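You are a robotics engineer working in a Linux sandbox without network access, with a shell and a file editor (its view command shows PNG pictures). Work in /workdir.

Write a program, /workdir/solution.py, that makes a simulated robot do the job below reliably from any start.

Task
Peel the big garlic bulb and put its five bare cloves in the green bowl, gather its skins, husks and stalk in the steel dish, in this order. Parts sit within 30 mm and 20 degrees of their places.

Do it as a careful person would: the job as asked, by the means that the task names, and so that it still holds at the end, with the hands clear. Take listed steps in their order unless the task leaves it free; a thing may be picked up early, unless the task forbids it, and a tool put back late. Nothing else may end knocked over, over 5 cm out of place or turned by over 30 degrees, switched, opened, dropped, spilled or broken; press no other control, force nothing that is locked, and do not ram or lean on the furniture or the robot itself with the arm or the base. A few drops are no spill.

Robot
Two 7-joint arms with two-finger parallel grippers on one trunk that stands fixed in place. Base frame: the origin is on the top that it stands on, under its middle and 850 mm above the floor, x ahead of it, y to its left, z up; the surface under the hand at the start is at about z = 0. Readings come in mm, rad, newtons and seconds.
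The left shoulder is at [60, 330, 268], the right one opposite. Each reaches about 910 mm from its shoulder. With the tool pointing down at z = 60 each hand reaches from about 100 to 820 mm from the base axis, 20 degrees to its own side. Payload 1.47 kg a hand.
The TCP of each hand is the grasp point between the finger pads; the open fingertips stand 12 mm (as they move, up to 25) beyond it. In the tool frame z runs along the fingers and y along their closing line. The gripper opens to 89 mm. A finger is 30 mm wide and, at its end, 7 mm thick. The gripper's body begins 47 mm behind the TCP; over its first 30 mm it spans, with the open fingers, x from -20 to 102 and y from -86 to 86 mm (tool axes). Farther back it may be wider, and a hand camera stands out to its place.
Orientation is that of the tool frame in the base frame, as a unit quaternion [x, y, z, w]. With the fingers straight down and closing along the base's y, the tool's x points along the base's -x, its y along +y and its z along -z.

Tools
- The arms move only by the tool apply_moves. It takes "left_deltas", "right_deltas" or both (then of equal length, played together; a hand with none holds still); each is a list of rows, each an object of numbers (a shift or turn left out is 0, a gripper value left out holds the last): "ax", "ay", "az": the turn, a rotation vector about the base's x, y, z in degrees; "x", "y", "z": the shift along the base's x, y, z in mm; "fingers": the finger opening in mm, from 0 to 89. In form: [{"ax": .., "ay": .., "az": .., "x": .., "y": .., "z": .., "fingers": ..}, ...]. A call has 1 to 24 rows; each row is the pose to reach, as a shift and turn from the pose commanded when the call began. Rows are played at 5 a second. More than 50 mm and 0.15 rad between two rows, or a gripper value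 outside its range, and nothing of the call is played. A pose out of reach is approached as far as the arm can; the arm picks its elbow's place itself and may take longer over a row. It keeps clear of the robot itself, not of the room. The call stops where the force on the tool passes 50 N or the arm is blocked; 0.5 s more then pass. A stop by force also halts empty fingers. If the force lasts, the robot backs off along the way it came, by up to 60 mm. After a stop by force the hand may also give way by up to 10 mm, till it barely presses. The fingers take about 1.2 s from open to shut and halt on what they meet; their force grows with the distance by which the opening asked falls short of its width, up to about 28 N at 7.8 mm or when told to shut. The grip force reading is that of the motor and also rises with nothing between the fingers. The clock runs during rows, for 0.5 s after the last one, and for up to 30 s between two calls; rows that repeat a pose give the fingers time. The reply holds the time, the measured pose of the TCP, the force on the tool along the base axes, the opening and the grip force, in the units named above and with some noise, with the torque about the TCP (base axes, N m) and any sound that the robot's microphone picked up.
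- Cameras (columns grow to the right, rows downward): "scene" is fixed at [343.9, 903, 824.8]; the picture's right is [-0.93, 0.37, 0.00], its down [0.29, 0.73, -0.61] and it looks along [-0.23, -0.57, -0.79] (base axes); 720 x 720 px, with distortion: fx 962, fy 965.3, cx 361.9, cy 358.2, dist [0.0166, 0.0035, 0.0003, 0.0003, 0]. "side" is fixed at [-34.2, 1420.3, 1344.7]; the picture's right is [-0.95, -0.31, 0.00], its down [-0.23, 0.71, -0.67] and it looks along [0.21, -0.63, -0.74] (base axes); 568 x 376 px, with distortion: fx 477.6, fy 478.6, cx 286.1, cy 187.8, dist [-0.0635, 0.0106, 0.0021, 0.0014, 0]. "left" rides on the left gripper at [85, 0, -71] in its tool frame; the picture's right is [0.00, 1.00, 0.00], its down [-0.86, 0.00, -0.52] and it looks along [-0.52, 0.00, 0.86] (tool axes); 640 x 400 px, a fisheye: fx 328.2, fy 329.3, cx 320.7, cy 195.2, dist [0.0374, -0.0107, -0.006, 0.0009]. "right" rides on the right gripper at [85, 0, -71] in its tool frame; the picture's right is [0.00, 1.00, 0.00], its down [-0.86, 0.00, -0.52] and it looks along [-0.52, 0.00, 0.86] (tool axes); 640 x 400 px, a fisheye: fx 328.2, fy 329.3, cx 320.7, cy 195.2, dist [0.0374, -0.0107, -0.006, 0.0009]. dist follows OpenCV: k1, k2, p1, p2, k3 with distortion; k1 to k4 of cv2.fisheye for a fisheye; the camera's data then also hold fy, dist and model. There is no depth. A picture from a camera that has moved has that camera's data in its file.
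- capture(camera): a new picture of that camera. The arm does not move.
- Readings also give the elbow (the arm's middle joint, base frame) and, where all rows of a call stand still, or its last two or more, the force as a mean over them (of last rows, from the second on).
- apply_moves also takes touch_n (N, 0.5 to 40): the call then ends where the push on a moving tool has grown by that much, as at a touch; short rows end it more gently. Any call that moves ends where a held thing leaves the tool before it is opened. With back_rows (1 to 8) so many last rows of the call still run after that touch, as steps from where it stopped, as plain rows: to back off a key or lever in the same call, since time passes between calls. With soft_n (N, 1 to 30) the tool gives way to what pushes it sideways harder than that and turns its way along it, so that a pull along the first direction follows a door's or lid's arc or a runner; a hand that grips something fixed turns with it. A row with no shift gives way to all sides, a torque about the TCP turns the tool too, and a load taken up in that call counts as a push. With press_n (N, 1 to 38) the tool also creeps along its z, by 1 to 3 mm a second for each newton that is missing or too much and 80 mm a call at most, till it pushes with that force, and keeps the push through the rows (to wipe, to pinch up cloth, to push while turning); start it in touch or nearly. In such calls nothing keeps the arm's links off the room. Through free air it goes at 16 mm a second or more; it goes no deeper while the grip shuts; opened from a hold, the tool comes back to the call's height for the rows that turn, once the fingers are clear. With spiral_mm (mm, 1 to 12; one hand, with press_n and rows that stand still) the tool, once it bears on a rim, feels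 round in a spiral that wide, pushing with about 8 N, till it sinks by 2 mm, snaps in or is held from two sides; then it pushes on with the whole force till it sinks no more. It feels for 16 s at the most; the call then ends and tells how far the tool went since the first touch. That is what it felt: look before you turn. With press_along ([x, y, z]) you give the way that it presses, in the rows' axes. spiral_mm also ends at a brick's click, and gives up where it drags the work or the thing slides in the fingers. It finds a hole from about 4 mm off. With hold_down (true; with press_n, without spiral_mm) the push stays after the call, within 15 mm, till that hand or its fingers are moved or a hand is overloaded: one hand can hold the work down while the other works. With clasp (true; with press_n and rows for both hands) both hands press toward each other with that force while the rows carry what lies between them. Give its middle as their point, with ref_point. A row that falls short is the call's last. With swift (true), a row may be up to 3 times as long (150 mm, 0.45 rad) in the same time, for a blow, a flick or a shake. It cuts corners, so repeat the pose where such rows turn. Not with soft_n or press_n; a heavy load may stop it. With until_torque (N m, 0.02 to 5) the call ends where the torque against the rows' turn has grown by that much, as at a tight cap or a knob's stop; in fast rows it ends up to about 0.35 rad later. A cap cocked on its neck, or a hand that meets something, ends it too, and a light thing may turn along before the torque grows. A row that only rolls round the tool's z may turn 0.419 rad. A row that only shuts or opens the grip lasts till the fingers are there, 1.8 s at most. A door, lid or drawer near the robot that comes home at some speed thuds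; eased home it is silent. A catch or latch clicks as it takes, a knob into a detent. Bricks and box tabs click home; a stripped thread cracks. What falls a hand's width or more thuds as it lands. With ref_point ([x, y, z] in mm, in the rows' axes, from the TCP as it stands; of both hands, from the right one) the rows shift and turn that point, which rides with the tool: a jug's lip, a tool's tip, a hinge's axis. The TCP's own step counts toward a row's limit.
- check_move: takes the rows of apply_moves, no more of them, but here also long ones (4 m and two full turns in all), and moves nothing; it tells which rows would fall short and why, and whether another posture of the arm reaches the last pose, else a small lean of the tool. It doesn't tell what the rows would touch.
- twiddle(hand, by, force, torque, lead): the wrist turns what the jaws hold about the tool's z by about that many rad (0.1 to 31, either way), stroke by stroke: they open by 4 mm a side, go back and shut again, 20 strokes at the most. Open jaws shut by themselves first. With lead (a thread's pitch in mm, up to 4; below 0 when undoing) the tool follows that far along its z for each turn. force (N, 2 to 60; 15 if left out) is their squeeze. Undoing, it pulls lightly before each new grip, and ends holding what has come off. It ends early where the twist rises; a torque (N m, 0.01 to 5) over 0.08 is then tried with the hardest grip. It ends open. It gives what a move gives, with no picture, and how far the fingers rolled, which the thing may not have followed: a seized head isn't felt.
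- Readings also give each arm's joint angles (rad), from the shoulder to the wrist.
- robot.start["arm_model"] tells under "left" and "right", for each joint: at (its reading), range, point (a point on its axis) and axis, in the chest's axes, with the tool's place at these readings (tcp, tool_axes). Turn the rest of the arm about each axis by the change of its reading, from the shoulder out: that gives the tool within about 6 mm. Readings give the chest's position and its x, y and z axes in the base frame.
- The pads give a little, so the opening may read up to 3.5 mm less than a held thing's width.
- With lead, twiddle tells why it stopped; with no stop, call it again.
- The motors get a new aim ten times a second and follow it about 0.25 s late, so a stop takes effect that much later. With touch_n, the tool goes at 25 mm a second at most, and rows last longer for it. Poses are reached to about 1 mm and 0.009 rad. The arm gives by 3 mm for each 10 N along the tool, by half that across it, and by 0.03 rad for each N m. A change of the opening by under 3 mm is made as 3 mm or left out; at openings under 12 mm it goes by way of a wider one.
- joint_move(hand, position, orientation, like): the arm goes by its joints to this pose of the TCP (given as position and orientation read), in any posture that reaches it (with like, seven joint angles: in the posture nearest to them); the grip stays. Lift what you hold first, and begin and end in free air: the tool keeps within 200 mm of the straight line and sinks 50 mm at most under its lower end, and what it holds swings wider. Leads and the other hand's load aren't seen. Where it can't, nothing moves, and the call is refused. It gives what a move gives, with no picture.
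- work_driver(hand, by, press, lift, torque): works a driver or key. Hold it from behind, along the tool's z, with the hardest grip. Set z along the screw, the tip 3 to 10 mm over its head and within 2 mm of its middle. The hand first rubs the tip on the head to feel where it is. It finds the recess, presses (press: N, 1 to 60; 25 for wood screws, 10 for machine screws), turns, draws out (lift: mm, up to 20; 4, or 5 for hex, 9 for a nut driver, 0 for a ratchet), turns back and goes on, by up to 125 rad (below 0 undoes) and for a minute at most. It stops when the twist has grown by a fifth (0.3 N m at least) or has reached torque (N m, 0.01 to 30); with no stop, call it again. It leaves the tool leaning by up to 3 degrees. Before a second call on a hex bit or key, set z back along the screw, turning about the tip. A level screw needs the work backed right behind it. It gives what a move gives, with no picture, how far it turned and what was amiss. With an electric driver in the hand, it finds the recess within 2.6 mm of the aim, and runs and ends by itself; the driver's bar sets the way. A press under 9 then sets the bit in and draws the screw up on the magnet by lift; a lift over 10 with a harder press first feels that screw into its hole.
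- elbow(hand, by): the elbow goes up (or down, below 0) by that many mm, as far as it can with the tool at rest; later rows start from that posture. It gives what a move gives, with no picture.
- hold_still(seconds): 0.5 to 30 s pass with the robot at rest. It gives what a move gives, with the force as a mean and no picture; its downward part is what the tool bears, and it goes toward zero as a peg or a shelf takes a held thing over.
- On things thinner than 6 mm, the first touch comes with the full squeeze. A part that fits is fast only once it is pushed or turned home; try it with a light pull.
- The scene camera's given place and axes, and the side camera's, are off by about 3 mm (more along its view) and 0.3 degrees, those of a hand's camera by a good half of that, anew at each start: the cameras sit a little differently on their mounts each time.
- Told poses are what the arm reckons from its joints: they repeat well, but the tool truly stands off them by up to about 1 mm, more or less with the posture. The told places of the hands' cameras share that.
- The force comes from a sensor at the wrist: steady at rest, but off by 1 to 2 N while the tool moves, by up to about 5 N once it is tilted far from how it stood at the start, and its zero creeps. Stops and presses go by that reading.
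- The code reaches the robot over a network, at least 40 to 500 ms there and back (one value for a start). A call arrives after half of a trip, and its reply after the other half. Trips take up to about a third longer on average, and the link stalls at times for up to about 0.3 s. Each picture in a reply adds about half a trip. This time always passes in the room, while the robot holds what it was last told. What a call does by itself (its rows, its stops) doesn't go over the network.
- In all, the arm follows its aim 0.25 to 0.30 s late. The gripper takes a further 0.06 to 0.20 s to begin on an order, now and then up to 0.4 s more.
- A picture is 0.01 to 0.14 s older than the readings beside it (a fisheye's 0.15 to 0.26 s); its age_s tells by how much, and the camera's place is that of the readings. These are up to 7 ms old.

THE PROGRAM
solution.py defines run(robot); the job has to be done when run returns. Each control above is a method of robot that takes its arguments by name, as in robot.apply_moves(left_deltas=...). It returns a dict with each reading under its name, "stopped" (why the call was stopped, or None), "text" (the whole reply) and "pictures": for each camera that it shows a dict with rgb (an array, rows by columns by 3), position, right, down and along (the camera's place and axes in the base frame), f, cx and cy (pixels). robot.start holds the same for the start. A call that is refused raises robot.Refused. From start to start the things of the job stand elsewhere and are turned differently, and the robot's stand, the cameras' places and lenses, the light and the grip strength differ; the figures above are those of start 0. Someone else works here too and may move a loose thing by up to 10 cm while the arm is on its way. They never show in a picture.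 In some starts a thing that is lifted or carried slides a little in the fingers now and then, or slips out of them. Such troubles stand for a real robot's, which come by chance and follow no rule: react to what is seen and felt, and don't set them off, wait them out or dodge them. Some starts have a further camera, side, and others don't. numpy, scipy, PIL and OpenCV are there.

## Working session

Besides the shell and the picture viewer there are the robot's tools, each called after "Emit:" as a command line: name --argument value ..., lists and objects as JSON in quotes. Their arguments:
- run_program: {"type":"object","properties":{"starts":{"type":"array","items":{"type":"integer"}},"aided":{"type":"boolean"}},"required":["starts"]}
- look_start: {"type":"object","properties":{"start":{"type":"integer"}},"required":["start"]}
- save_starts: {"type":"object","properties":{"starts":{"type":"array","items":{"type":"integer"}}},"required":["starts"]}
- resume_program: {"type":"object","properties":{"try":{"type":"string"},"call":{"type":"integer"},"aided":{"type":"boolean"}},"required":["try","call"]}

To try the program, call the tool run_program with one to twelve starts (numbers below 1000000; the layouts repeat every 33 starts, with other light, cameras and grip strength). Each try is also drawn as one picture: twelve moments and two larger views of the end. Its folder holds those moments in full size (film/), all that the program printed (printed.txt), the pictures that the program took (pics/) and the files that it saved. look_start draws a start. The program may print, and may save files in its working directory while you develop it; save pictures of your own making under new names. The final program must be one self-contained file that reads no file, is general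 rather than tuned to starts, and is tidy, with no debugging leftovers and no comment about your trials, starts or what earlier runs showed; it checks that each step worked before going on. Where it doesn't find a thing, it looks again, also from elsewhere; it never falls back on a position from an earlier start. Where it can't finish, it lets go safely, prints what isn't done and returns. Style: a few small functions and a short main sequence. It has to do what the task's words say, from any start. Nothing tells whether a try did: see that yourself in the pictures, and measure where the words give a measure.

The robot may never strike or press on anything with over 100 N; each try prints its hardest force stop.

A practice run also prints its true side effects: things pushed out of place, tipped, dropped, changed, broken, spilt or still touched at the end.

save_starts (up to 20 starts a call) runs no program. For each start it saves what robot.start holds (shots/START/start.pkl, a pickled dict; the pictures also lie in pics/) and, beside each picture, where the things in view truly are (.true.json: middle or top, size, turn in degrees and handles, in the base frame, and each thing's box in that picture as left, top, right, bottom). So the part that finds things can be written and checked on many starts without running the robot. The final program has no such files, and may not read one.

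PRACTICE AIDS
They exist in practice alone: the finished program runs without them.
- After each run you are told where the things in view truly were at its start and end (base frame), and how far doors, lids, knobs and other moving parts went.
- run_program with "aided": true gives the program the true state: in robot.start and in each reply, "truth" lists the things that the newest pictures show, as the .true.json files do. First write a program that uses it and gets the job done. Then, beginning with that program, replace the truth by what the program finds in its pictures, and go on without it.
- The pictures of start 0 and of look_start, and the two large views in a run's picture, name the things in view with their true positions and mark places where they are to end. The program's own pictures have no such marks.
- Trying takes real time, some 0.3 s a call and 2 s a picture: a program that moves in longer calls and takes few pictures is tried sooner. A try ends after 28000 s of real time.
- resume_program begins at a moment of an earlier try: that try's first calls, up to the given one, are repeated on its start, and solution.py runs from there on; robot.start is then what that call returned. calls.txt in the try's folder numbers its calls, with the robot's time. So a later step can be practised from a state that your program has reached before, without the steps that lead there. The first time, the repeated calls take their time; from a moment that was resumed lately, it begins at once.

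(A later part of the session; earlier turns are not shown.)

```bash
cd /workdir; ls; wc -l src/*.py solution.py; ls runs | tail -8
```

```text
dev
lg.sh
mk.sh
mkf.sh
mkfinal.sh
mky.sh
out
pics
runs
shots
solution.py
src
start0
   265 src/a_base.py
    32 src/b_bulb.py
    83 src/c_fit.py
   211 src/d_find.py
    53 src/dev.py
   236 src/e_room.py
   365 src/f_peel.py
   178 src/g_main.py
   103 src/j1.py
    65 src/j2.py
    22 src/k1.py
    13 src/poses.py
    16 src/x1.py
    19 src/x2.py
    11 src/x3.py
    29 src/x4.py
    20 src/x5.py
    25 src/x6.py
    16 src/x7.py
    33 src/xq.py
    78 src/xs.py
    32 src/y0.py
    46 src/y1.py
    27 src/y10.py
     5 src/y11.py
    34 src/y12.py
    13 src/y13.py
     8 src/y14.py
    15 src/y15.py
    17 src/y16.py
     7 src/y17.py
    11 src/y2.py
    17 src/y3.py
    30 src/y4.py
    24 src/y5.py
    32 src/y6.py
    44 src/y7.py
    34 src/y8.py
    50 src/y9.py
  1423 solution.py
  3742 total
120_start6628
120_start6629
121_start6631
121_start6632
121_start6635
121_start6642
121_start6648
121_start6650
```

```bash
cd /workdir; cat src/a_base.py src/dev.py
```

```text
"""Peel a garlic bulb: bare cloves into the green bowl, then skins, husks and stalk into the steel dish.

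One hand holds the bulb by its stalk and turns it, the other pulls the pieces off.
Lengths are in mm, angles in degrees, and a pose is a 4 x 4 matrix.
"""
from collections import namedtuple
from contextlib import suppress
from itertools import product

import cv2
import numpy as np
from scipy import interpolate, ndimage, optimize, spatial
from scipy.spatial.transform import Rotation

X, Y, Z = np.eye(3)
NEAR, FAR = 275, 690    # the distances from its base between which an arm works upright
FRONT, HIGH = 375, 200  # a hand travels behind this x and above this z
COUNTER_TINT = np.array([-0.06, 0, -0.015])


class GiveUp(Exception):
    """The job cannot go on."""


# ---------------------------------------------------------------- geometry

def unit(v):
    return np.asarray(v, float) / np.linalg.norm(v)


def heading(angle):
    return np.array([np.cos(np.radians(angle)), np.sin(np.radians(angle)), 0.0])


def azimuth(v):
    return np.degrees(np.arctan2(v[1], v[0]))


def wrap(angle, period=360):
    return (angle + period / 2) % period - period / 2


def pose(position=(0, 0, 0), rotation=np.eye(3)):
    out = np.eye(4)
    out[:3, :3], out[:3, 3] = rotation, position
    return out


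def turn(vector, about=(0, 0, 0)):
    """The turn by a rotation vector about a point."""
    rotation = Rotation.from_rotvec(vector, degrees=True).as_matrix()
    return pose(about - rotation @ about, rotation)


def turn_vector(rotation):
    return Rotation.from_matrix(rotation[:3, :3]).as_rotvec(degrees=True)


def carry(frame, points):
    return np.asarray(points, float) @ frame[:3, :3].T + frame[:3, 3]


def downward(position, camera_side):
    """The tool pointing down, with its camera toward that azimuth."""
    x = heading(camera_side)
    return pose(position, np.column_stack([x, np.cross(x, Z), -Z]))


def upright(frame):
    """That pose of the tool, turned the shortest way to point down."""
    lean = np.cross(frame[:3, 2], -Z) + 1e-9
    return turn(np.degrees(np.arccos(np.clip(-frame[2, 2], -1, 1))) * unit(lean), frame[:3, 3]) @ frame


def aloft(frame):
    return pose([min(FRONT - frame[0, 3], 0), 0, max(HIGH - frame[2, 3], 0)]) @ frame


def tip_reach(opening):
    """How far the fingertips stand beyond the TCP."""
    return np.sqrt(55 ** 2 - (opening / 2 - 9) ** 2) - 30


# ---------------------------------------------------------------- robot

class View:
    """A picture of a hand's fisheye camera, as logarithms, its colour cast taken out by the look of the counter."""

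    def __init__(self, picture, arm):
        self.arm, self.opening = arm, arm.gap()
        self.rgb = np.asarray(picture["rgb"])  #DEV
        self.axes = np.array([picture["right"], picture["down"], picture["along"]], float)
        self.origin = np.asarray(picture["position"], float) + arm.camera_offset @ self.axes
        self.focal = np.array([picture["f"], picture["fy"]])
        self.centre = np.array([picture["cx"], picture["cy"]])
        self.dist = np.r_[picture["dist"][::-1], 1]
        self.logs = np.log(cv2.GaussianBlur(np.float32(picture["rgb"]), (0, 0), 0.8) + 12)
        upper = self.logs[:200:4, ::4].reshape(-1, 3)
        dark = upper[upper.mean(1) <= np.median(upper.mean(1))]
        self.logs -= np.clip(np.median(dark - dark[:, 1:2], 0) - COUNTER_TINT, -0.08, 0.08).astype(np.float32)
        self.counter_level = np.median(self.logs[::4, ::4, 0])
        self.slopes = [cv2.Sobel(np.log(np.exp(self.logs) + 13), -1, dx, 1 - dx) / 8 for dx in (1, 0)]

    def project(self, points):
        local = (points - self.origin) @ self.axes.T
        flat, depth = local[..., :2], local[..., 2:]
        radius = np.linalg.norm(flat, axis=-1, keepdims=True) + 1e-9
        angle = np.minimum(np.arctan2(radius, depth), 1.3)
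        return flat / radius * angle * np.polyval(self.dist, angle ** 2) * self.focal + self.centre

    def colours(self, points):
        """The logarithms of the colours where the points show; NaN outside the picture and behind the fingers."""
        pixels = self.project(points).astype(np.float32)
        logs = cv2.remap(self.logs, pixels, None, cv2.INTER_LINEAR, borderValue=(np.nan,) * 4)
        aside, below = abs(pixels[..., 0] - self.centre[0]), pixels[..., 1] - self.centre[1]
        width = 25 + 0.4 * below + 1.5 * np.maximum(below - 140, 0)
        logs[(below > 33) & (aside > 1.2 * self.opening - 4) & (aside < 1.4 * self.opening + width)] = np.nan
        return logs


class Arm:
    """One arm with its gripper and hand camera."""

    def __init__(self, robot, name, readings):
        self.robot, self.name, self.readings = robot, name, readings
        self.model = {key: np.array(value) for key, value in readings["arm_model"][name].items()}
        self.chest = pose(readings["chest position"])
        self.base = carry(self.chest, self.model["point"][0]) * (X + Y)
        self.sense = np.sign(self.model["axis"][0, 2])
        self.side = np.sign(self.base[1])
        self.aim, self.parking = self.measured(), downward([260, 510 * self.side, 300], 0)
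        self.camera_offset = np.zeros(3)
        self.sounds, self.shut, self.lost_at = "", False, None

    def read(self, key):
        return np.asarray(self.readings[f"{self.name}_{key}"], float)

    def measured(self):
        return pose(self.read("position"), Rotation.from_quat(self.read("orientation")).as_matrix())

    def gap(self):
        return float(self.read("finger_gap"))

    def holds(self):
        return self.shut and self.gap() > 0.3

    def distance(self, point):
        return np.linalg.norm((point - self.base)[:2])

    def bearing(self, point):
        return azimuth(point - self.base)

    def reaches(self, goal):
        """Whether the wrist is well ahead of the trunk and the base, and near enough to get there from above."""
        wrist = carry(goal, -280 * Z)
        return wrist[0] > 130 and NEAR < self.distance(wrist) < FAR

    def over(self, point, camera_side=0):
        """Fingertips at the point, the camera that far round from outward. Near the base the tool leans in,
        which keeps the elbow from swinging out behind."""
        bearing = self.bearing(point)
        lean = 25 * (self.distance(point) < NEAR) * heading(bearing + 90)
        return turn(lean, point) @ downward(point + 25 * Z, bearing + camera_side)

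    def posture(self, goal):
        """The joint angles that give a pose with the elbow plainly up."""
        def miss(angles):
            frame = np.linalg.inv(goal) @ self.chest
            for change, axis, point in zip(np.degrees(angles - model["at"]), model["axis"], model["point"]):
                frame = frame @ turn(change * axis, point)
            frame = frame @ pose(model["tcp"], model["tool_axes"].T)
            return np.r_[frame[:3, 3], turn_vector(frame), 10 * angles[2]]

        model, bearing = self.model, self.bearing(carry(goal, -280 * Z))
        twist = np.clip(wrap(azimuth(upright(goal)[:3, 0]) - bearing), -170, 170)
        guess = np.radians([self.sense * bearing, -5, 0, 125, 0, 65, -self.sense * twist])
        return optimize.least_squares(miss, guess, bounds=model["range"].T, max_nfev=40).x

    def _done(self, reply, goal):
        self.readings.update(reply)
        self.sounds += str(reply.get("heard") or "")
        arrived = not reply["stopped"] and np.linalg.norm(self.read("position") - goal[:3, 3]) < 12
        dev_reply(self, reply, goal)  #DEV
        self.aim = goal if arrived else self.measured()
        if self.lost_at is None and (not self.holds() or "left the tool" in str(reply["stopped"])):
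            self.lost_at = self.read("position")
        return arrived

    def _play(self, shift, vector, count, rest, fingers=None, **options):
        rows = [dict(zip(("x", "y", "z", "ax", "ay", "az"), map(float, np.r_[shift, vector] * min(k / count, 1))))
                for k in range(1, count + rest + 1)]
        if fingers is not None:
            rows = [dict(row, fingers=float(fingers)) for row in rows]
        goal = pose(shift) @ turn(vector, self.aim[:3, 3]) @ self.aim
        return self._done(self.robot.apply_moves(**{f"{self.name}_deltas": rows}, **options), goal)

    def line(self, goal, step=35, rest=0, **options):
        """Go straight to a pose, so many mm a row. False if the move was stopped or fell short."""
        while rest or not np.allclose(goal, self.aim, atol=1e-3):
            shift, vector = goal[:3, 3] - self.aim[:3, 3], turn_vector(goal @ np.linalg.inv(self.aim))
            needed = int(max(np.linalg.norm(shift) / step, np.linalg.norm(vector) / 8)) + 1
            count = min(needed, 24 - rest)
            if not self._play(shift * count / needed, vector * count / needed, count, rest, **options):
                return False
            if count == needed:
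                break
        return True

    def shift(self, vector, **options):
        return self.line(pose(vector) @ self.aim, **options)

    def grip(self, opening):
        """Move the fingers to that opening, 0 to squeeze. Returns whether they hold something."""
        self.shut = opening == 0
        if self.shut:
            self.lost_at = None
        self._play(np.zeros(3), np.zeros(3), 1, 0, fingers=min(opening, 89))
        self.shut &= "force" not in str(self.readings["stopped"])
        return self.holds()

    def roll(self, angle):
        """Turn about the tool's z, the way round that the last joint allows, stopping short of its limit."""
        now = -self.sense * np.degrees(self.read("joint angles")[6])
        angle = now - np.clip(wrap(now - angle), -168, 168)
        if abs(angle) > 2:
            self._play(np.zeros(3), self.aim[:3, 2] * angle, int(abs(angle) / 18) + 1, 1)

    def _swing(self, goal):
        """Go by the joints into a plain elbow-up posture, in two halves if the arc would bow out too far."""
        ends = self.aim[:3, 3], goal[:3, 3]
        if np.allclose(goal, self.aim, atol=1e-3):
            return True
        bow = self.base + heading(np.mean([self.bearing(p) for p in ends])) * np.mean([self.distance(p) for p in ends])
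        if bow[0] > FRONT + 20:
            middle = np.array([FRONT - 30, bow[1], max(p[2] for p in ends)])
            return self._swing(downward(middle, self.bearing(middle))) and self._swing(goal)
        like = self.posture(goal)
        try:
            reply = self.robot.joint_move(hand=self.name, position=goal[:3, 3].tolist(), like=like.tolist(),
                                          orientation=Rotation.from_matrix(goal[:3, :3]).as_quat().tolist())
        except self.robot.Refused as error:  #DEV
            log("joint_move refused", self.name, goal[:3, 3], goal[:3, 2], self.aim[:3, 3], str(error)[:150])  #DEV
        #FINAL except self.robot.Refused:
            self.roll(self.sense * np.degrees(like - self.read("joint angles"))[6])
            return self.line(goal)
        return self._done(reply, goal)

    def travel(self, goal):
        """Go up into free air, across, and down to the goal; failing that, upright and by way of the parking place."""
        for stops in ([goal], [goal], [self.parking, goal]):
            if len(stops) > 1:
                self.line(upright(self.aim))
            if all(self.line(aloft(self.aim)) and self._swing(aloft(stop)) and self.line(stop) for stop in stops):
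                return
        raise GiveUp(f"the {self.name} arm's way is blocked")

    def park(self):
        self.travel(self.parking)

    def look(self):
        reply = self.robot.capture(camera=self.name)
        dev_look(self, reply)  #DEV
        return View(reply["pictures"][self.name], self)




# dev helpers
import os, pickle
DEV = dict(n=0, truth=[], f=None, snd='', tag='')
def log(*a):
    if DEV['f'] is None: DEV['f'] = open('log.txt', 'w')
    print(*[np.round(x, 1).tolist() if isinstance(x, np.ndarray) else round(float(x), 2) if isinstance(x, (float, np.floating)) else x for x in a], file=DEV['f'], flush=True)
def dev_reply(arm, r, goal):
    z = [(k, v) for k, v in r.items() if ('sound' in k or 'heard' in k) and v]
    if z: DEV['snd'] += '<%s>' % z[0][1]; DEV['key'] = z[0][0]
    if r['stopped'] and 'changed by as much' not in r['stopped']: log('  STOP', arm.name, r['clock'], r['stopped'][:90])
    e = np.linalg.norm(arm.measured()[:3, 3] - goal[:3, 3])
    if e > 6 and not r['stopped']: log('  SHORT', arm.name, r['clock'], e, goal[:3, 3], arm.read('joint angles'))
    q = arm.read('joint angles'); odd = abs(q[2]) > 0.9 or q[5] < 0.2 or abs(q[6]) > 3.02
    if odd and not DEV.get('odd' + arm.name): log('  ODD', arm.name, r['clock'], q, goal[:3, 3], goal[:3, 2])
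    DEV['odd' + arm.name] = odd
    DEV['elbow'] = min(DEV.get('elbow', (99,)), (round(arm.read('elbow')[0]), np.round(goal[:3, 3]).tolist(), np.round(goal[:3, 2], 1).tolist()))
def heard():
    s, DEV['snd'] = DEV['snd'], ''
    return s
def dev_look(arm, r):
    DEV['n'] += 1; DEV['truth'] = r.get('truth', [])
    os.makedirs('v', exist_ok=True)
    pickle.dump(dict(pic=r['pictures'][arm.name], truth=DEV['truth'], arm=arm.name, tag=DEV['tag'], extra=DEV.get('extra'), off=arm.camera_offset.copy(),
                     read={k: v for k, v in arm.readings.items() if k.startswith(('left_', 'right_', 'clock'))}), open('v/%03d.pkl' % DEV['n'], 'wb'))
def truth(name, T=None):
    return [t for t in (DEV['truth'] if T is None else T) if t['name'].endswith(name)]

def dev_found(name, found, last):
    t = truth({'bulb': 'big garlic stalk', 'bowl': 'bowl', 'dish': 'steel dish'}[name])
    if found is None or np.linalg.norm((found[:3, 3] - last)[:2]) > 10 or (t and np.linalg.norm(found[:2, 3] - t[0]['centre'][:2]) > 5):
        log('   locate', name, None if found is None else found[:2, 3], DEV['score'], 'last', last[:2], 'true', t and t[0]['centre'][:2])
def dev_bulb(T):
    t = truth('big garlic stalk')
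    log('bulb', T[:2, 3], azimuth(T[:3, 0]), 'true', t and (t[0]['centre'], t[0]['yaw']))
def dev_pieces(wanted, seen):
    o = []
    for p in seen:
        T = [t for t in DEV['truth'] if 'garlic' in t['name'] and 'board' not in t['name']]
        t = min(T, key=lambda t: np.linalg.norm(t['centre'][:2] - p.place[:2])) if T else None
        e = np.linalg.norm(t['centre'][:2] - p.place[:2]) if t else 0
        if np.linalg.norm(p.place - wanted.place) < 30 or (t and (e > 14 or not t['name'].endswith(p.kind))):
            o.append('%s %s %s%s' % (p.kind, np.round(p.place - wanted.place)[:2].astype(int).tolist(), DEV['feats'][tuple(p.place)][:3], '' if not t else ' (%s %.0f)' % (t['name'][-5:], e)))
    log('  look', DEV['n'], wanted.kind, np.round(wanted.place[:2]), '; '.join(o))


def dev_state(bulb):
    if not DEV['truth']: return ''
    inv = np.linalg.inv(pose(bulb.mismatch) @ bulb.holder.measured() @ bulb.hold); n = dict(skin=0, husk=0, clove=0)
    for k in n:
        n[k] = sum(t['centre'][2] > 50 and 'big' in t['name'] or t['centre'][2] > 50 and k == 'husk' for t in truth(k))
    return 'up s%(skin)d h%(husk)d c%(clove)d' % n
```

```bash
cd /workdir; cat src/f_peel.py
```

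```text
# ---------------------------------------------------------------- peeling

Tab = namedtuple("Tab", "kind radius height slope width opening lay_height")
PINCHES = {"skin": Tab("skin", 25.5, 49, 25, 19, 29, 48), "husk": Tab("husk", 11.3, 59, 0, 9, 15, 30)}


def tab_pose(tab):
    """The fingertips at a tab that stands toward the bulb's x, pointing inward, the camera at the root's side."""
    z = -(np.cos(np.radians(tab.slope)) * X + np.sin(np.radians(tab.slope)) * Z)
    return pose([tab.radius, 0, tab.height] - z * tip_reach(tab.width), np.column_stack([np.cross(z, Y), -Y, z]))


class Bulb:
    """The bulb in the holder's fingers, and the pieces left on it."""

    def __init__(self, counter, holder, standing):
        self.counter, self.holder, self.puller = counter, holder, counter.other(holder)
        self.hold = np.linalg.inv(holder.measured()) @ standing
        self.mismatch, self.felt = np.zeros(3), np.zeros(3)
        self.aside = (400, 2000 * self.puller.side, 0)
        self.left = {kind: list(angles) for kind, angles in ANGLES.items()}
        self.work = (pose(counter.meeting_place()) @ turn(-30 * holder.side * X) @ pose(-26 * Z)
                     @ turn(-90 * holder.side * Z))

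    def frame(self):
        if not self.holder.holds():
            raise GiveUp("the bulb has slipped out of the fingers")
        return self.holder.measured() @ self.hold

    def flank(self, angle):
        """The bulb's frame as the puller meets it, with x toward that side."""
        return pose(self.mismatch + self.felt) @ self.frame() @ turn(angle * Z)

    def tug(self):
        """The force between the two hands."""
        return (self.puller.read("contact_force") - self.holder.read("contact_force")) / 2

    def stand(self, taker):
        """Stand the bulb on the counter on that arm's side, and loosen the fingers. Returns its pose."""
        hand, lean = self.holder, np.linalg.inv(self.hold)
        self.puller.park()
        spots = self.counter.spots("bulb", hand, (350, 120 * taker.side, 0), lambda spot: taker.distance(spot) < FAR)
        stands = (pose(spot - ROOT * Z) @ turn((hand.bearing(spot) - azimuth(lean[:3, 0])) * Z) @ lean
                  for spot in spots)
        goal = self.counter.clearest((carry(goal, hand_points(20)), goal) for goal in stands if hand.reaches(goal))
        hand.travel(pose(16 * Z) @ goal)
        hand.line(pose(-6 * Z) @ goal, step=3, touch_n=2)
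        standing = self.frame()
        log('regrip', hand.readings['clock'], standing[:3, 3], DEV['gap'])  #DEV
        standing[2, 3] = -ROOT
        hand.grip(18)
        return standing

    def regrip(self, height):
        """Take the stalk anew, straight from above and that far up."""
        hand, standing = self.holder, self.stand(self.holder)
        hand.line(downward(carry(standing, height * Z), azimuth(hand.aim[:3, 0])), step=8, rest=1)
        hand.grip(0)
        self.hold = np.linalg.inv(hand.measured()) @ standing
        self.hold[1, 3] = 0
        hand.shift(60 * Z, step=15)

    def face(self, angle, toward):
        """Roll the bulb till that side of it faces that way."""
        axes = self.holder.aim[:3, :3]
        self.holder.roll(wrap(azimuth(toward @ axes) - azimuth(self.frame()[:3, :3] @ heading(angle) @ axes)))

    def present(self, angle, tab):
        """Hold that side of the bulb before the puller, which stands ready for such a tab."""
        ready = tab_pose(tab) @ pose(-45 * Z)
        posts = {self.holder: downward(self.hold[2, 3] * Z, 90 * self.holder.side), self.puller: ready}
        for arm in sorted(posts, key=lambda arm: arm.aim[2, 3]):
            away = np.linalg.inv(self.work @ posts[arm]) @ arm.aim
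            if np.linalg.norm(away[:3, 3]) > (8 if arm is self.holder else 45) or away[2, 2] < 0.88:
                arm.travel(self.work @ posts[arm])
        self.face(angle, self.work[:3, 0])
        self.puller.line(self.flank(angle) @ ready, rest=1)

    def shot(self, arm):
        DEV['extra'] = dict(hold=self.hold, left={k: list(v) for k, v in self.left.items()}, holder=self.holder.name, mismatch=self.mismatch.copy())  #DEV
        return arm.look(), self.holder.measured()

    def fit(self, shots, doubts):
        """Correct the bulb's pose in the fingers; with more doubts also the cameras' places and the arms' mismatch."""
        def parts(unknowns):
            shift, vector, *offsets = np.r_[unknowns, np.zeros(15 - len(unknowns))].reshape(5, 3)
            return self.hold @ pose(shift) @ turn(vector, 87 * Z), *offsets

        def place(unknowns, shot):
            (view, hand), (hold, own, other, mismatch) = shot, parts(unknowns)
            error = -own @ view.axes if view.arm is self.holder else self.mismatch + mismatch - other @ view.axes
            return pose(error) @ hand @ hold

        unknowns, quality = fit_outlines(shots, bulb_points(self.left), place, np.array(doubts, float))
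        log('   fit', unknowns, quality)  #DEV
        self.hold, own, other, mismatch = parts(unknowns)
        self.holder.camera_offset += own
        self.puller.camera_offset += other
        self.mismatch += mismatch
        return quality

    def calibrate(self):
        DEV['tag'] = 'cal'  #DEV
        shots = []
        for angle, roll in ((0, -60), (90, 0), (180, 60), (270, 0)):
            self.present(angle + 20, PINCHES["skin"])
            self.puller.line(self.puller.aim @ turn(roll * Z))
            shots += [self.shot(arm) for arm in (self.puller, self.holder)[:1 if roll else 2]]
        self.fit(shots, [2, 2, 2, 3, 3, 6] + [2.5] * 6 + [0.7] * 3)

    def sight(self, angle, tab):
        """Present that side, and see how the bulb sits in the fingers now."""
        self.present(angle, tab)
        self.fit([self.shot(arm) for arm in (self.puller, self.holder)], [1.5, 1.5, 1.5, 3, 3, 3])

    def bears(self, kind, angle):
        """Look whether a piece is still on: a skin hides the purple, a husk shows it, a clove stands out in cream."""
        def shows(measure, radius, aside=0):
            self.present(angle + aside, PINCHES["skin"])
            belly = carry(self.flank(angle), np.mgrid[radius - 3:radius + 4, -6:7:2, 20:28].reshape(3, -1).T)
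            share = plan([self.shot(self.puller)[0]], belly[None], measure).mean()
            DEV['shares'] = DEV.get('shares', []) + [(angle, round(float(share), 2))]  #DEV
            return share > 0.3

        DEV['tag'] = 'bears-%s-%d' % (kind, angle)  #DEV
        if kind == "clove":
            return all(shows(cream, 18, aside) for aside in (80, -80, -30, 30))
        return shows(purple, 24) == (kind == "husk")


def take_bulb(counter):
    """Pick the bulb up by its stalk. The hand at the dish's side is to be free for the peel: if only that one
    reaches the bulb, it stands it before the other."""
    holder, level = max(counter.arms, key=lambda arm: arm.distance(counter.place("dish"))), 0
    counter.boards.append(counter.place("bulb"))
    for _ in range(6):
        hand = counter.free_arm(counter.place("bulb"), holder.base)
        hand.grip(36)
        standing = bulb_pose(counter.locate(hand, "bulb"), pose(level * Z) @ counter.poses["bulb"])
        dev_bulb(standing)  #DEV
        if not level:
            counter.boards.append(standing[:3, 3])
        goal = hand.over(carry(standing, 78 * Z))
        hand.travel(pose(35 * Z) @ goal)
        if hand.line(goal, step=5, rest=1, touch_n=4) and hand.grip(0) and 6 < hand.gap() < 14:
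            bulb = Bulb(counter, hand, standing)
            if hand.shift(60 * Z, step=15) and hand.holds():
                if hand is holder:
                    return bulb
                counter.poses["bulb"], level = bulb.stand(holder), -ROOT
        hand.grip(36)
    raise GiveUp("the bulb's stalk can't be gripped")


def follows(bulb, outward, zero):
    """Whether the pinched piece comes along. The pull is kept too weak to break a clove off."""
    for distance in (0.5, 0.35, 0.35, 0.35, 0.35, 0.5, 0.6, 0.8):
        bulb.puller.shift(distance * outward, rest=1)
        DEV['t'] += ' %.1f' % ((zero - bulb.tug()) @ outward)  #DEV
        if (zero - bulb.tug()) @ outward > 0.7:
            return False
    return True


def clamp(bulb, angle):
    """Squeeze a husk's shoulder and the root together: that seats a husk or a clove that is half loose."""
    hand, ready = bulb.puller, bulb.puller.aim
    hand.grip(46)
    bulb.holder.shift(60 * Z)
    frame = bulb.flank(angle)
    goal = frame @ pose([5.5, 0, 24.5]) @ turn(-68 * Y) @ pose(-tip_reach(31) * Z) @ turn(90 * hand.side * Z)
    hand.line(goal @ pose(-45 * Z))
    hand.line(goal, step=8, rest=1)
    zero = bulb.tug()  #DEV
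    hand.grip(0)
    hand.shift(0 * Z, rest=3)
    DEV['t'] += ' CLAMP g%.1f %s %s' % (hand.gap(), np.round((bulb.tug() - zero) @ frame[:3, :3], 1), heard())  #DEV
    DEV['tag'] = 'clamp'; hand.look()  #DEV
    hand.grip(46)
    hand.line(goal @ pose(-45 * Z), step=15)
    hand.line(ready)
    bulb.holder.shift(-60 * Z)
    DEV['t'] += ' o' + heard()  #DEV


def came_along(bulb, angle, frame):
    """Whether a clove sits in the husk that has been drawn out; the holder's camera looks into it."""
    inside = carry(pose(45 * frame[:3, 0]) @ frame, np.mgrid[12:19, -3:4:2, 19:29].reshape(3, -1).T)
    camera = azimuth(np.linalg.inv(bulb.hold)[:3, 0])
    bulb.face(camera - 115 * np.sign(wrap(camera - angle)), frame[:3, 0])
    DEV['tag'] = 'inside'; DEV['extra'] = inside  #DEV
    view = bulb.holder.look()
    DEV['t'] += ' cream %.2f purple %.2f' % (plan([view], inside[None], cream).mean(), plan([view], inside[None], purple).mean())  #DEV
    return plan([view], inside[None], cream).mean() > 0.06


def put_back(bulb, tab, angle):
    """Set a husk with its clove back on the root."""
    bulb.face(angle, bulb.work[:3, 0])
    hand, frame = bulb.puller, bulb.flank(angle)
    zero = bulb.tug()  #DEV
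    for place in ([8, 0, 3], [0, 0, 3], [0, 0, -3], [0, 0, 1]):
        hand.line(frame @ pose(place) @ tab_pose(tab), step=8 if place[0] else 2, rest=1)
        DEV['t'] += ' %s%s' % (np.round((bulb.tug() - zero) @ frame[:3, :3], 1), heard())  #DEV
    reseat(bulb, tab, angle)


def pinch_off(bulb, tab, frame, aside):
    """Pinch a tab off centre, which jolts its piece loose, and draw that out. False if it hasn't come free;
    if it hasn't even popped, the sideways force has told where the tab truly stands."""
    hand, here = bulb.puller, frame @ pose(aside * Y) @ tab_pose(tab)
    hand.grip(tab.opening)
    hand.line(here, step=8, rest=2)
    zero, hand.sounds = bulb.tug(), ""
    hand.grip(0)
    sideways, popped = (bulb.tug() - zero) @ frame[:3, 1], "pop" in hand.sounds
    DEV['t'] += ' | g%.1f%s v%.1f' % (hand.gap(), heard(), sideways)  #DEV
    if hand.holds() and not follows(bulb, frame[:3, 0], zero):
        DEV['t'] += heard()  #DEV
        hand.line(here)
        if not popped:
            bulb.felt += 0.8 * np.clip(sideways + 0.3 * aside, -1, 1) * frame[:3, 1]
        DEV['t'] += ' f%.1f' % bulb.felt[0]  #DEV
        return False
    hand.line(frame @ pose(45 * X) @ tab_pose(tab), step=15)
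    return True


def reseat(bulb, tab, angle):
    """Let go of a piece that has not come free and press it home, so that the next pinch can jolt it again."""
    hand, frame = bulb.puller, bulb.flank(angle)
    if tab.kind == "skin":
        hand.line(frame @ pose(-3.5 * Z) @ tab_pose(tab), rest=1)
        hand.line(frame @ tab_pose(tab))
    DEV['t'] += ' B' + heard()  #DEV
    hand.grip(tab.opening)
    DEV['t'] += ' o' + heard()  #DEV
    hand.line(frame @ tab_pose(tab) @ pose(-45 * Z), step=15)
    if tab.kind == "husk":
        clamp(bulb, angle)


def lay_down(bulb, tab):
    """Lay a piece that hangs by its tab on the counter, hollow side down."""
    hand, counter, kind = bulb.puller, bulb.counter, tab.kind
    middle = carry(np.linalg.inv(tab_pose(tab)), 35 * Z)
    if not hand.holds():
        counter.note(kind, hand.lost_at)
        return

    def lay(spot, side):
        goal = downward(spot + tab.lay_height * Z, hand.bearing(spot) + side) @ turn(tab.slope * Y)
        return spot, pose((spot - carry(goal, middle)) * (X + Y)) @ goal

    points = hand_points(tab.opening + 8)
    lays = (lay(spot, side) for spot in counter.spots(kind, hand, bulb.aside) for side in (0, 50, -50, 100, -100))
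    spot, goal = counter.clearest((carry(goal, points), (spot, goal)) for spot, goal in lays if hand.reaches(goal))
    if hand.side * (spot[1] - bulb.work[1, 3]) < 260:
        bulb.holder.park()
    hand.travel(pose(16 * Z) @ goal)
    if hand.holds():
        hand.line(pose(-8 * Z) @ goal, step=4, touch_n=1.5)
    log('   lay', kind, spot[:2], DEV['gap'], hand.holds(), hand.aim[2, 3], hand.readings['clock'])  #DEV
    counter.note(kind, spot if hand.holds() else hand.lost_at)
    hand.grip(tab.opening + 8)
    hand.shift(60 * Z)


def pull_off(bulb, kind, angle, retry):
    """Take a skin or a husk off by its tab, and lay it down. A retry pinches deeper."""
    hand, tab = bulb.puller, PINCHES[kind]._replace(radius=PINCHES[kind].radius - 1.5 * min(retry, 2))
    for aside in (1.5, -1.5, 1.5, -1.5):
        DEV['tag'] = 'aim-%s-%d' % (kind, angle); DEV['t'] = ''  #DEV
        bulb.sight(angle, tab)
        frame = bulb.flank(angle)
        if not pinch_off(bulb, tab, frame, aside):
            reseat(bulb, tab, angle)
        elif hand.holds() and kind == "husk" and came_along(bulb, angle, frame):
            put_back(bulb, tab, angle)
        else:
            log(kind, angle, DEV['t'], hand.holds(), heard(), dev_state(bulb))  #DEV
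            bulb.left[kind].remove(angle)
            lay_down(bulb, tab)
            return
        log(kind, angle, DEV['t'], 'AGAIN', heard(), dev_state(bulb))  #DEV


def tip_down(bulb, angle):
    """Tilt the bulb with that clove down, and lower it till the clove meets the counter at a free spot.
    Returns the spot, and the hand's pose high over it."""
    hand, counter = bulb.holder, bulb.counter
    lean, contact = turn(-52 * hand.side * X), 24 * heading(angle) + 19.5 * Z
    lying = lean @ turn((90 * hand.side - angle) * Z)
    lying = pose(-carry(lying, contact)) @ lying
    grasp = lying @ np.linalg.inv(bulb.hold)
    points = np.vstack([carry(grasp, hand_points(30)), carry(lying, bulb_points(bulb.left)[::40])])
    spots = counter.spots("clove", hand, bulb.aside, lambda spot: hand.reaches(pose(spot) @ grasp))
    spot = counter.clearest((points + spot, spot) for spot in spots)
    bulb.puller.park()
    low = pose(spot + grasp[:3, 3]) @ lean @ downward(0 * Z, 0)
    hand.travel(aloft(low))
    # The last joint winds on as the arm sinks. With the camera uppermost it is near its limit, so it is wound first.
    wind = hand.sense * np.degrees(hand.posture(low) - hand.read("joint angles"))[6] * (grasp[2, 0] > 0)
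    bulb.face(angle + wind, hand.side * lean[:3, 1])
    above, goal = hand.aim, hand.aim @ turn(-wind * Z)
    hand.line(pose(spot + 8 * Z - carry(goal @ bulb.hold, contact)) @ goal, step=25, rest=1)
    hand.sounds = ""
    hand.shift(-11.5 * Z, step=2, touch_n=1.5)
    DEV['t'] = '%s %d at %s gap %.0f touch %.1f' % ('clove', angle, spot[:2], DEV['gap'], carry(bulb.frame(), contact)[2])  #DEV
    DEV['t'] += ' off %.0f J%s' % (wrap(azimuth(-Z @ bulb.frame()[:3, :3]) - angle), np.round(hand.read('joint angles')[[2, 5, 6]], 1))  #DEV
    return spot, above


def press_off(bulb, kind, angle, retry):
    """Press a clove on the counter till it snaps off the root, and draw the bulb away. A retry may press harder."""
    hand, (spot, above) = bulb.holder, tip_down(bulb, angle)
    hand.shift(0 * Z, rest=2)
    zero, pushes = hand.read("contact_force")[2], [0]
    while "pop" not in hand.sounds and max(pushes) - 2 < pushes[-1] < 10 + retry and len(pushes) < 7 + retry:
        hand.shift(carry(turn(-25 * hand.side * X), -1.3 * Z), rest=1)
        pushes.append(hand.read("contact_force")[2] - zero)
        DEV['t'] += ' %.1f%s' % (pushes[-1], hand.sounds)  #DEV
    hand.shift(carry(turn(-52 * hand.side * X), [0, -25 * hand.side, -3]), step=4)
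    bulb.left[kind].remove(angle)
    bulb.counter.note(kind, spot, angle)
    hand.line(above, step=25)
    log(DEV['t'], heard(), hand.readings['clock'])  #DEV


def strip(bulb, kind, take_off):
    """Take all pieces of a kind off, and see that they are gone."""
    for retry in range(5):
        for angle in list(bulb.left[kind]):
            take_off(bulb, kind, angle, retry)
        DEV['shares'] = []; DEV['tag'] = 'sight'  #DEV
        bulb.sight(0, PINCHES["skin"])
        bulb.left[kind] = [angle for angle in ANGLES[kind] if bulb.bears(kind, angle)]
        log('inspect', kind, DEV['shares'], bulb.left[kind])  #DEV
        bulb.counter.loose = [piece for piece in bulb.counter.loose if piece.origin not in bulb.left[kind]]
        if not bulb.left[kind]:
            return
    raise GiveUp(f"a {kind} doesn't come off")


def lay_stalk(bulb):
    """Set the root on the counter with the stalk leaning over a free spot, and let it down there."""
    def lay(spot, side):
        way = heading(hand.bearing(spot) + side)
        goal = downward(0 * Z, azimuth(way)) @ turn(45 * Y)
        goal = pose(spot + 44 * way + 6 * Z - carry(goal @ bulb.hold, ROOT * Z)) @ goal
        bed = carry(pose(spot) @ turn(azimuth(way) * Z), block((-60, -16, 0), (60, 16, 1)))
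        return np.vstack([carry(goal, hand_points(30)), bed]), (spot, goal)

    hand, counter = bulb.holder, bulb.counter
    lays = (lay(spot, side) for spot in counter.spots("stalk", hand, bulb.aside) for side in (-90, 90, -50, 50, 0))
    spot, goal = counter.clearest((points, answer) for points, answer in lays if hand.reaches(answer[1]))
    bulb.puller.park()
    hand.travel(pose(8 * Z) @ goal)
    hand.line(pose(-4 * Z) @ goal, step=2, touch_n=1.5)
    log('stalk at', spot[:2], 'gap', DEV['gap'], 'way', azimuth(goal[:3, 2]), 'touch', hand.aim[2, 3] - goal[2, 3])  #DEV
    hand.grip(30)
    counter.note("stalk", spot)
    hand.shift(-50 * hand.aim[:3, 2], step=15)
```

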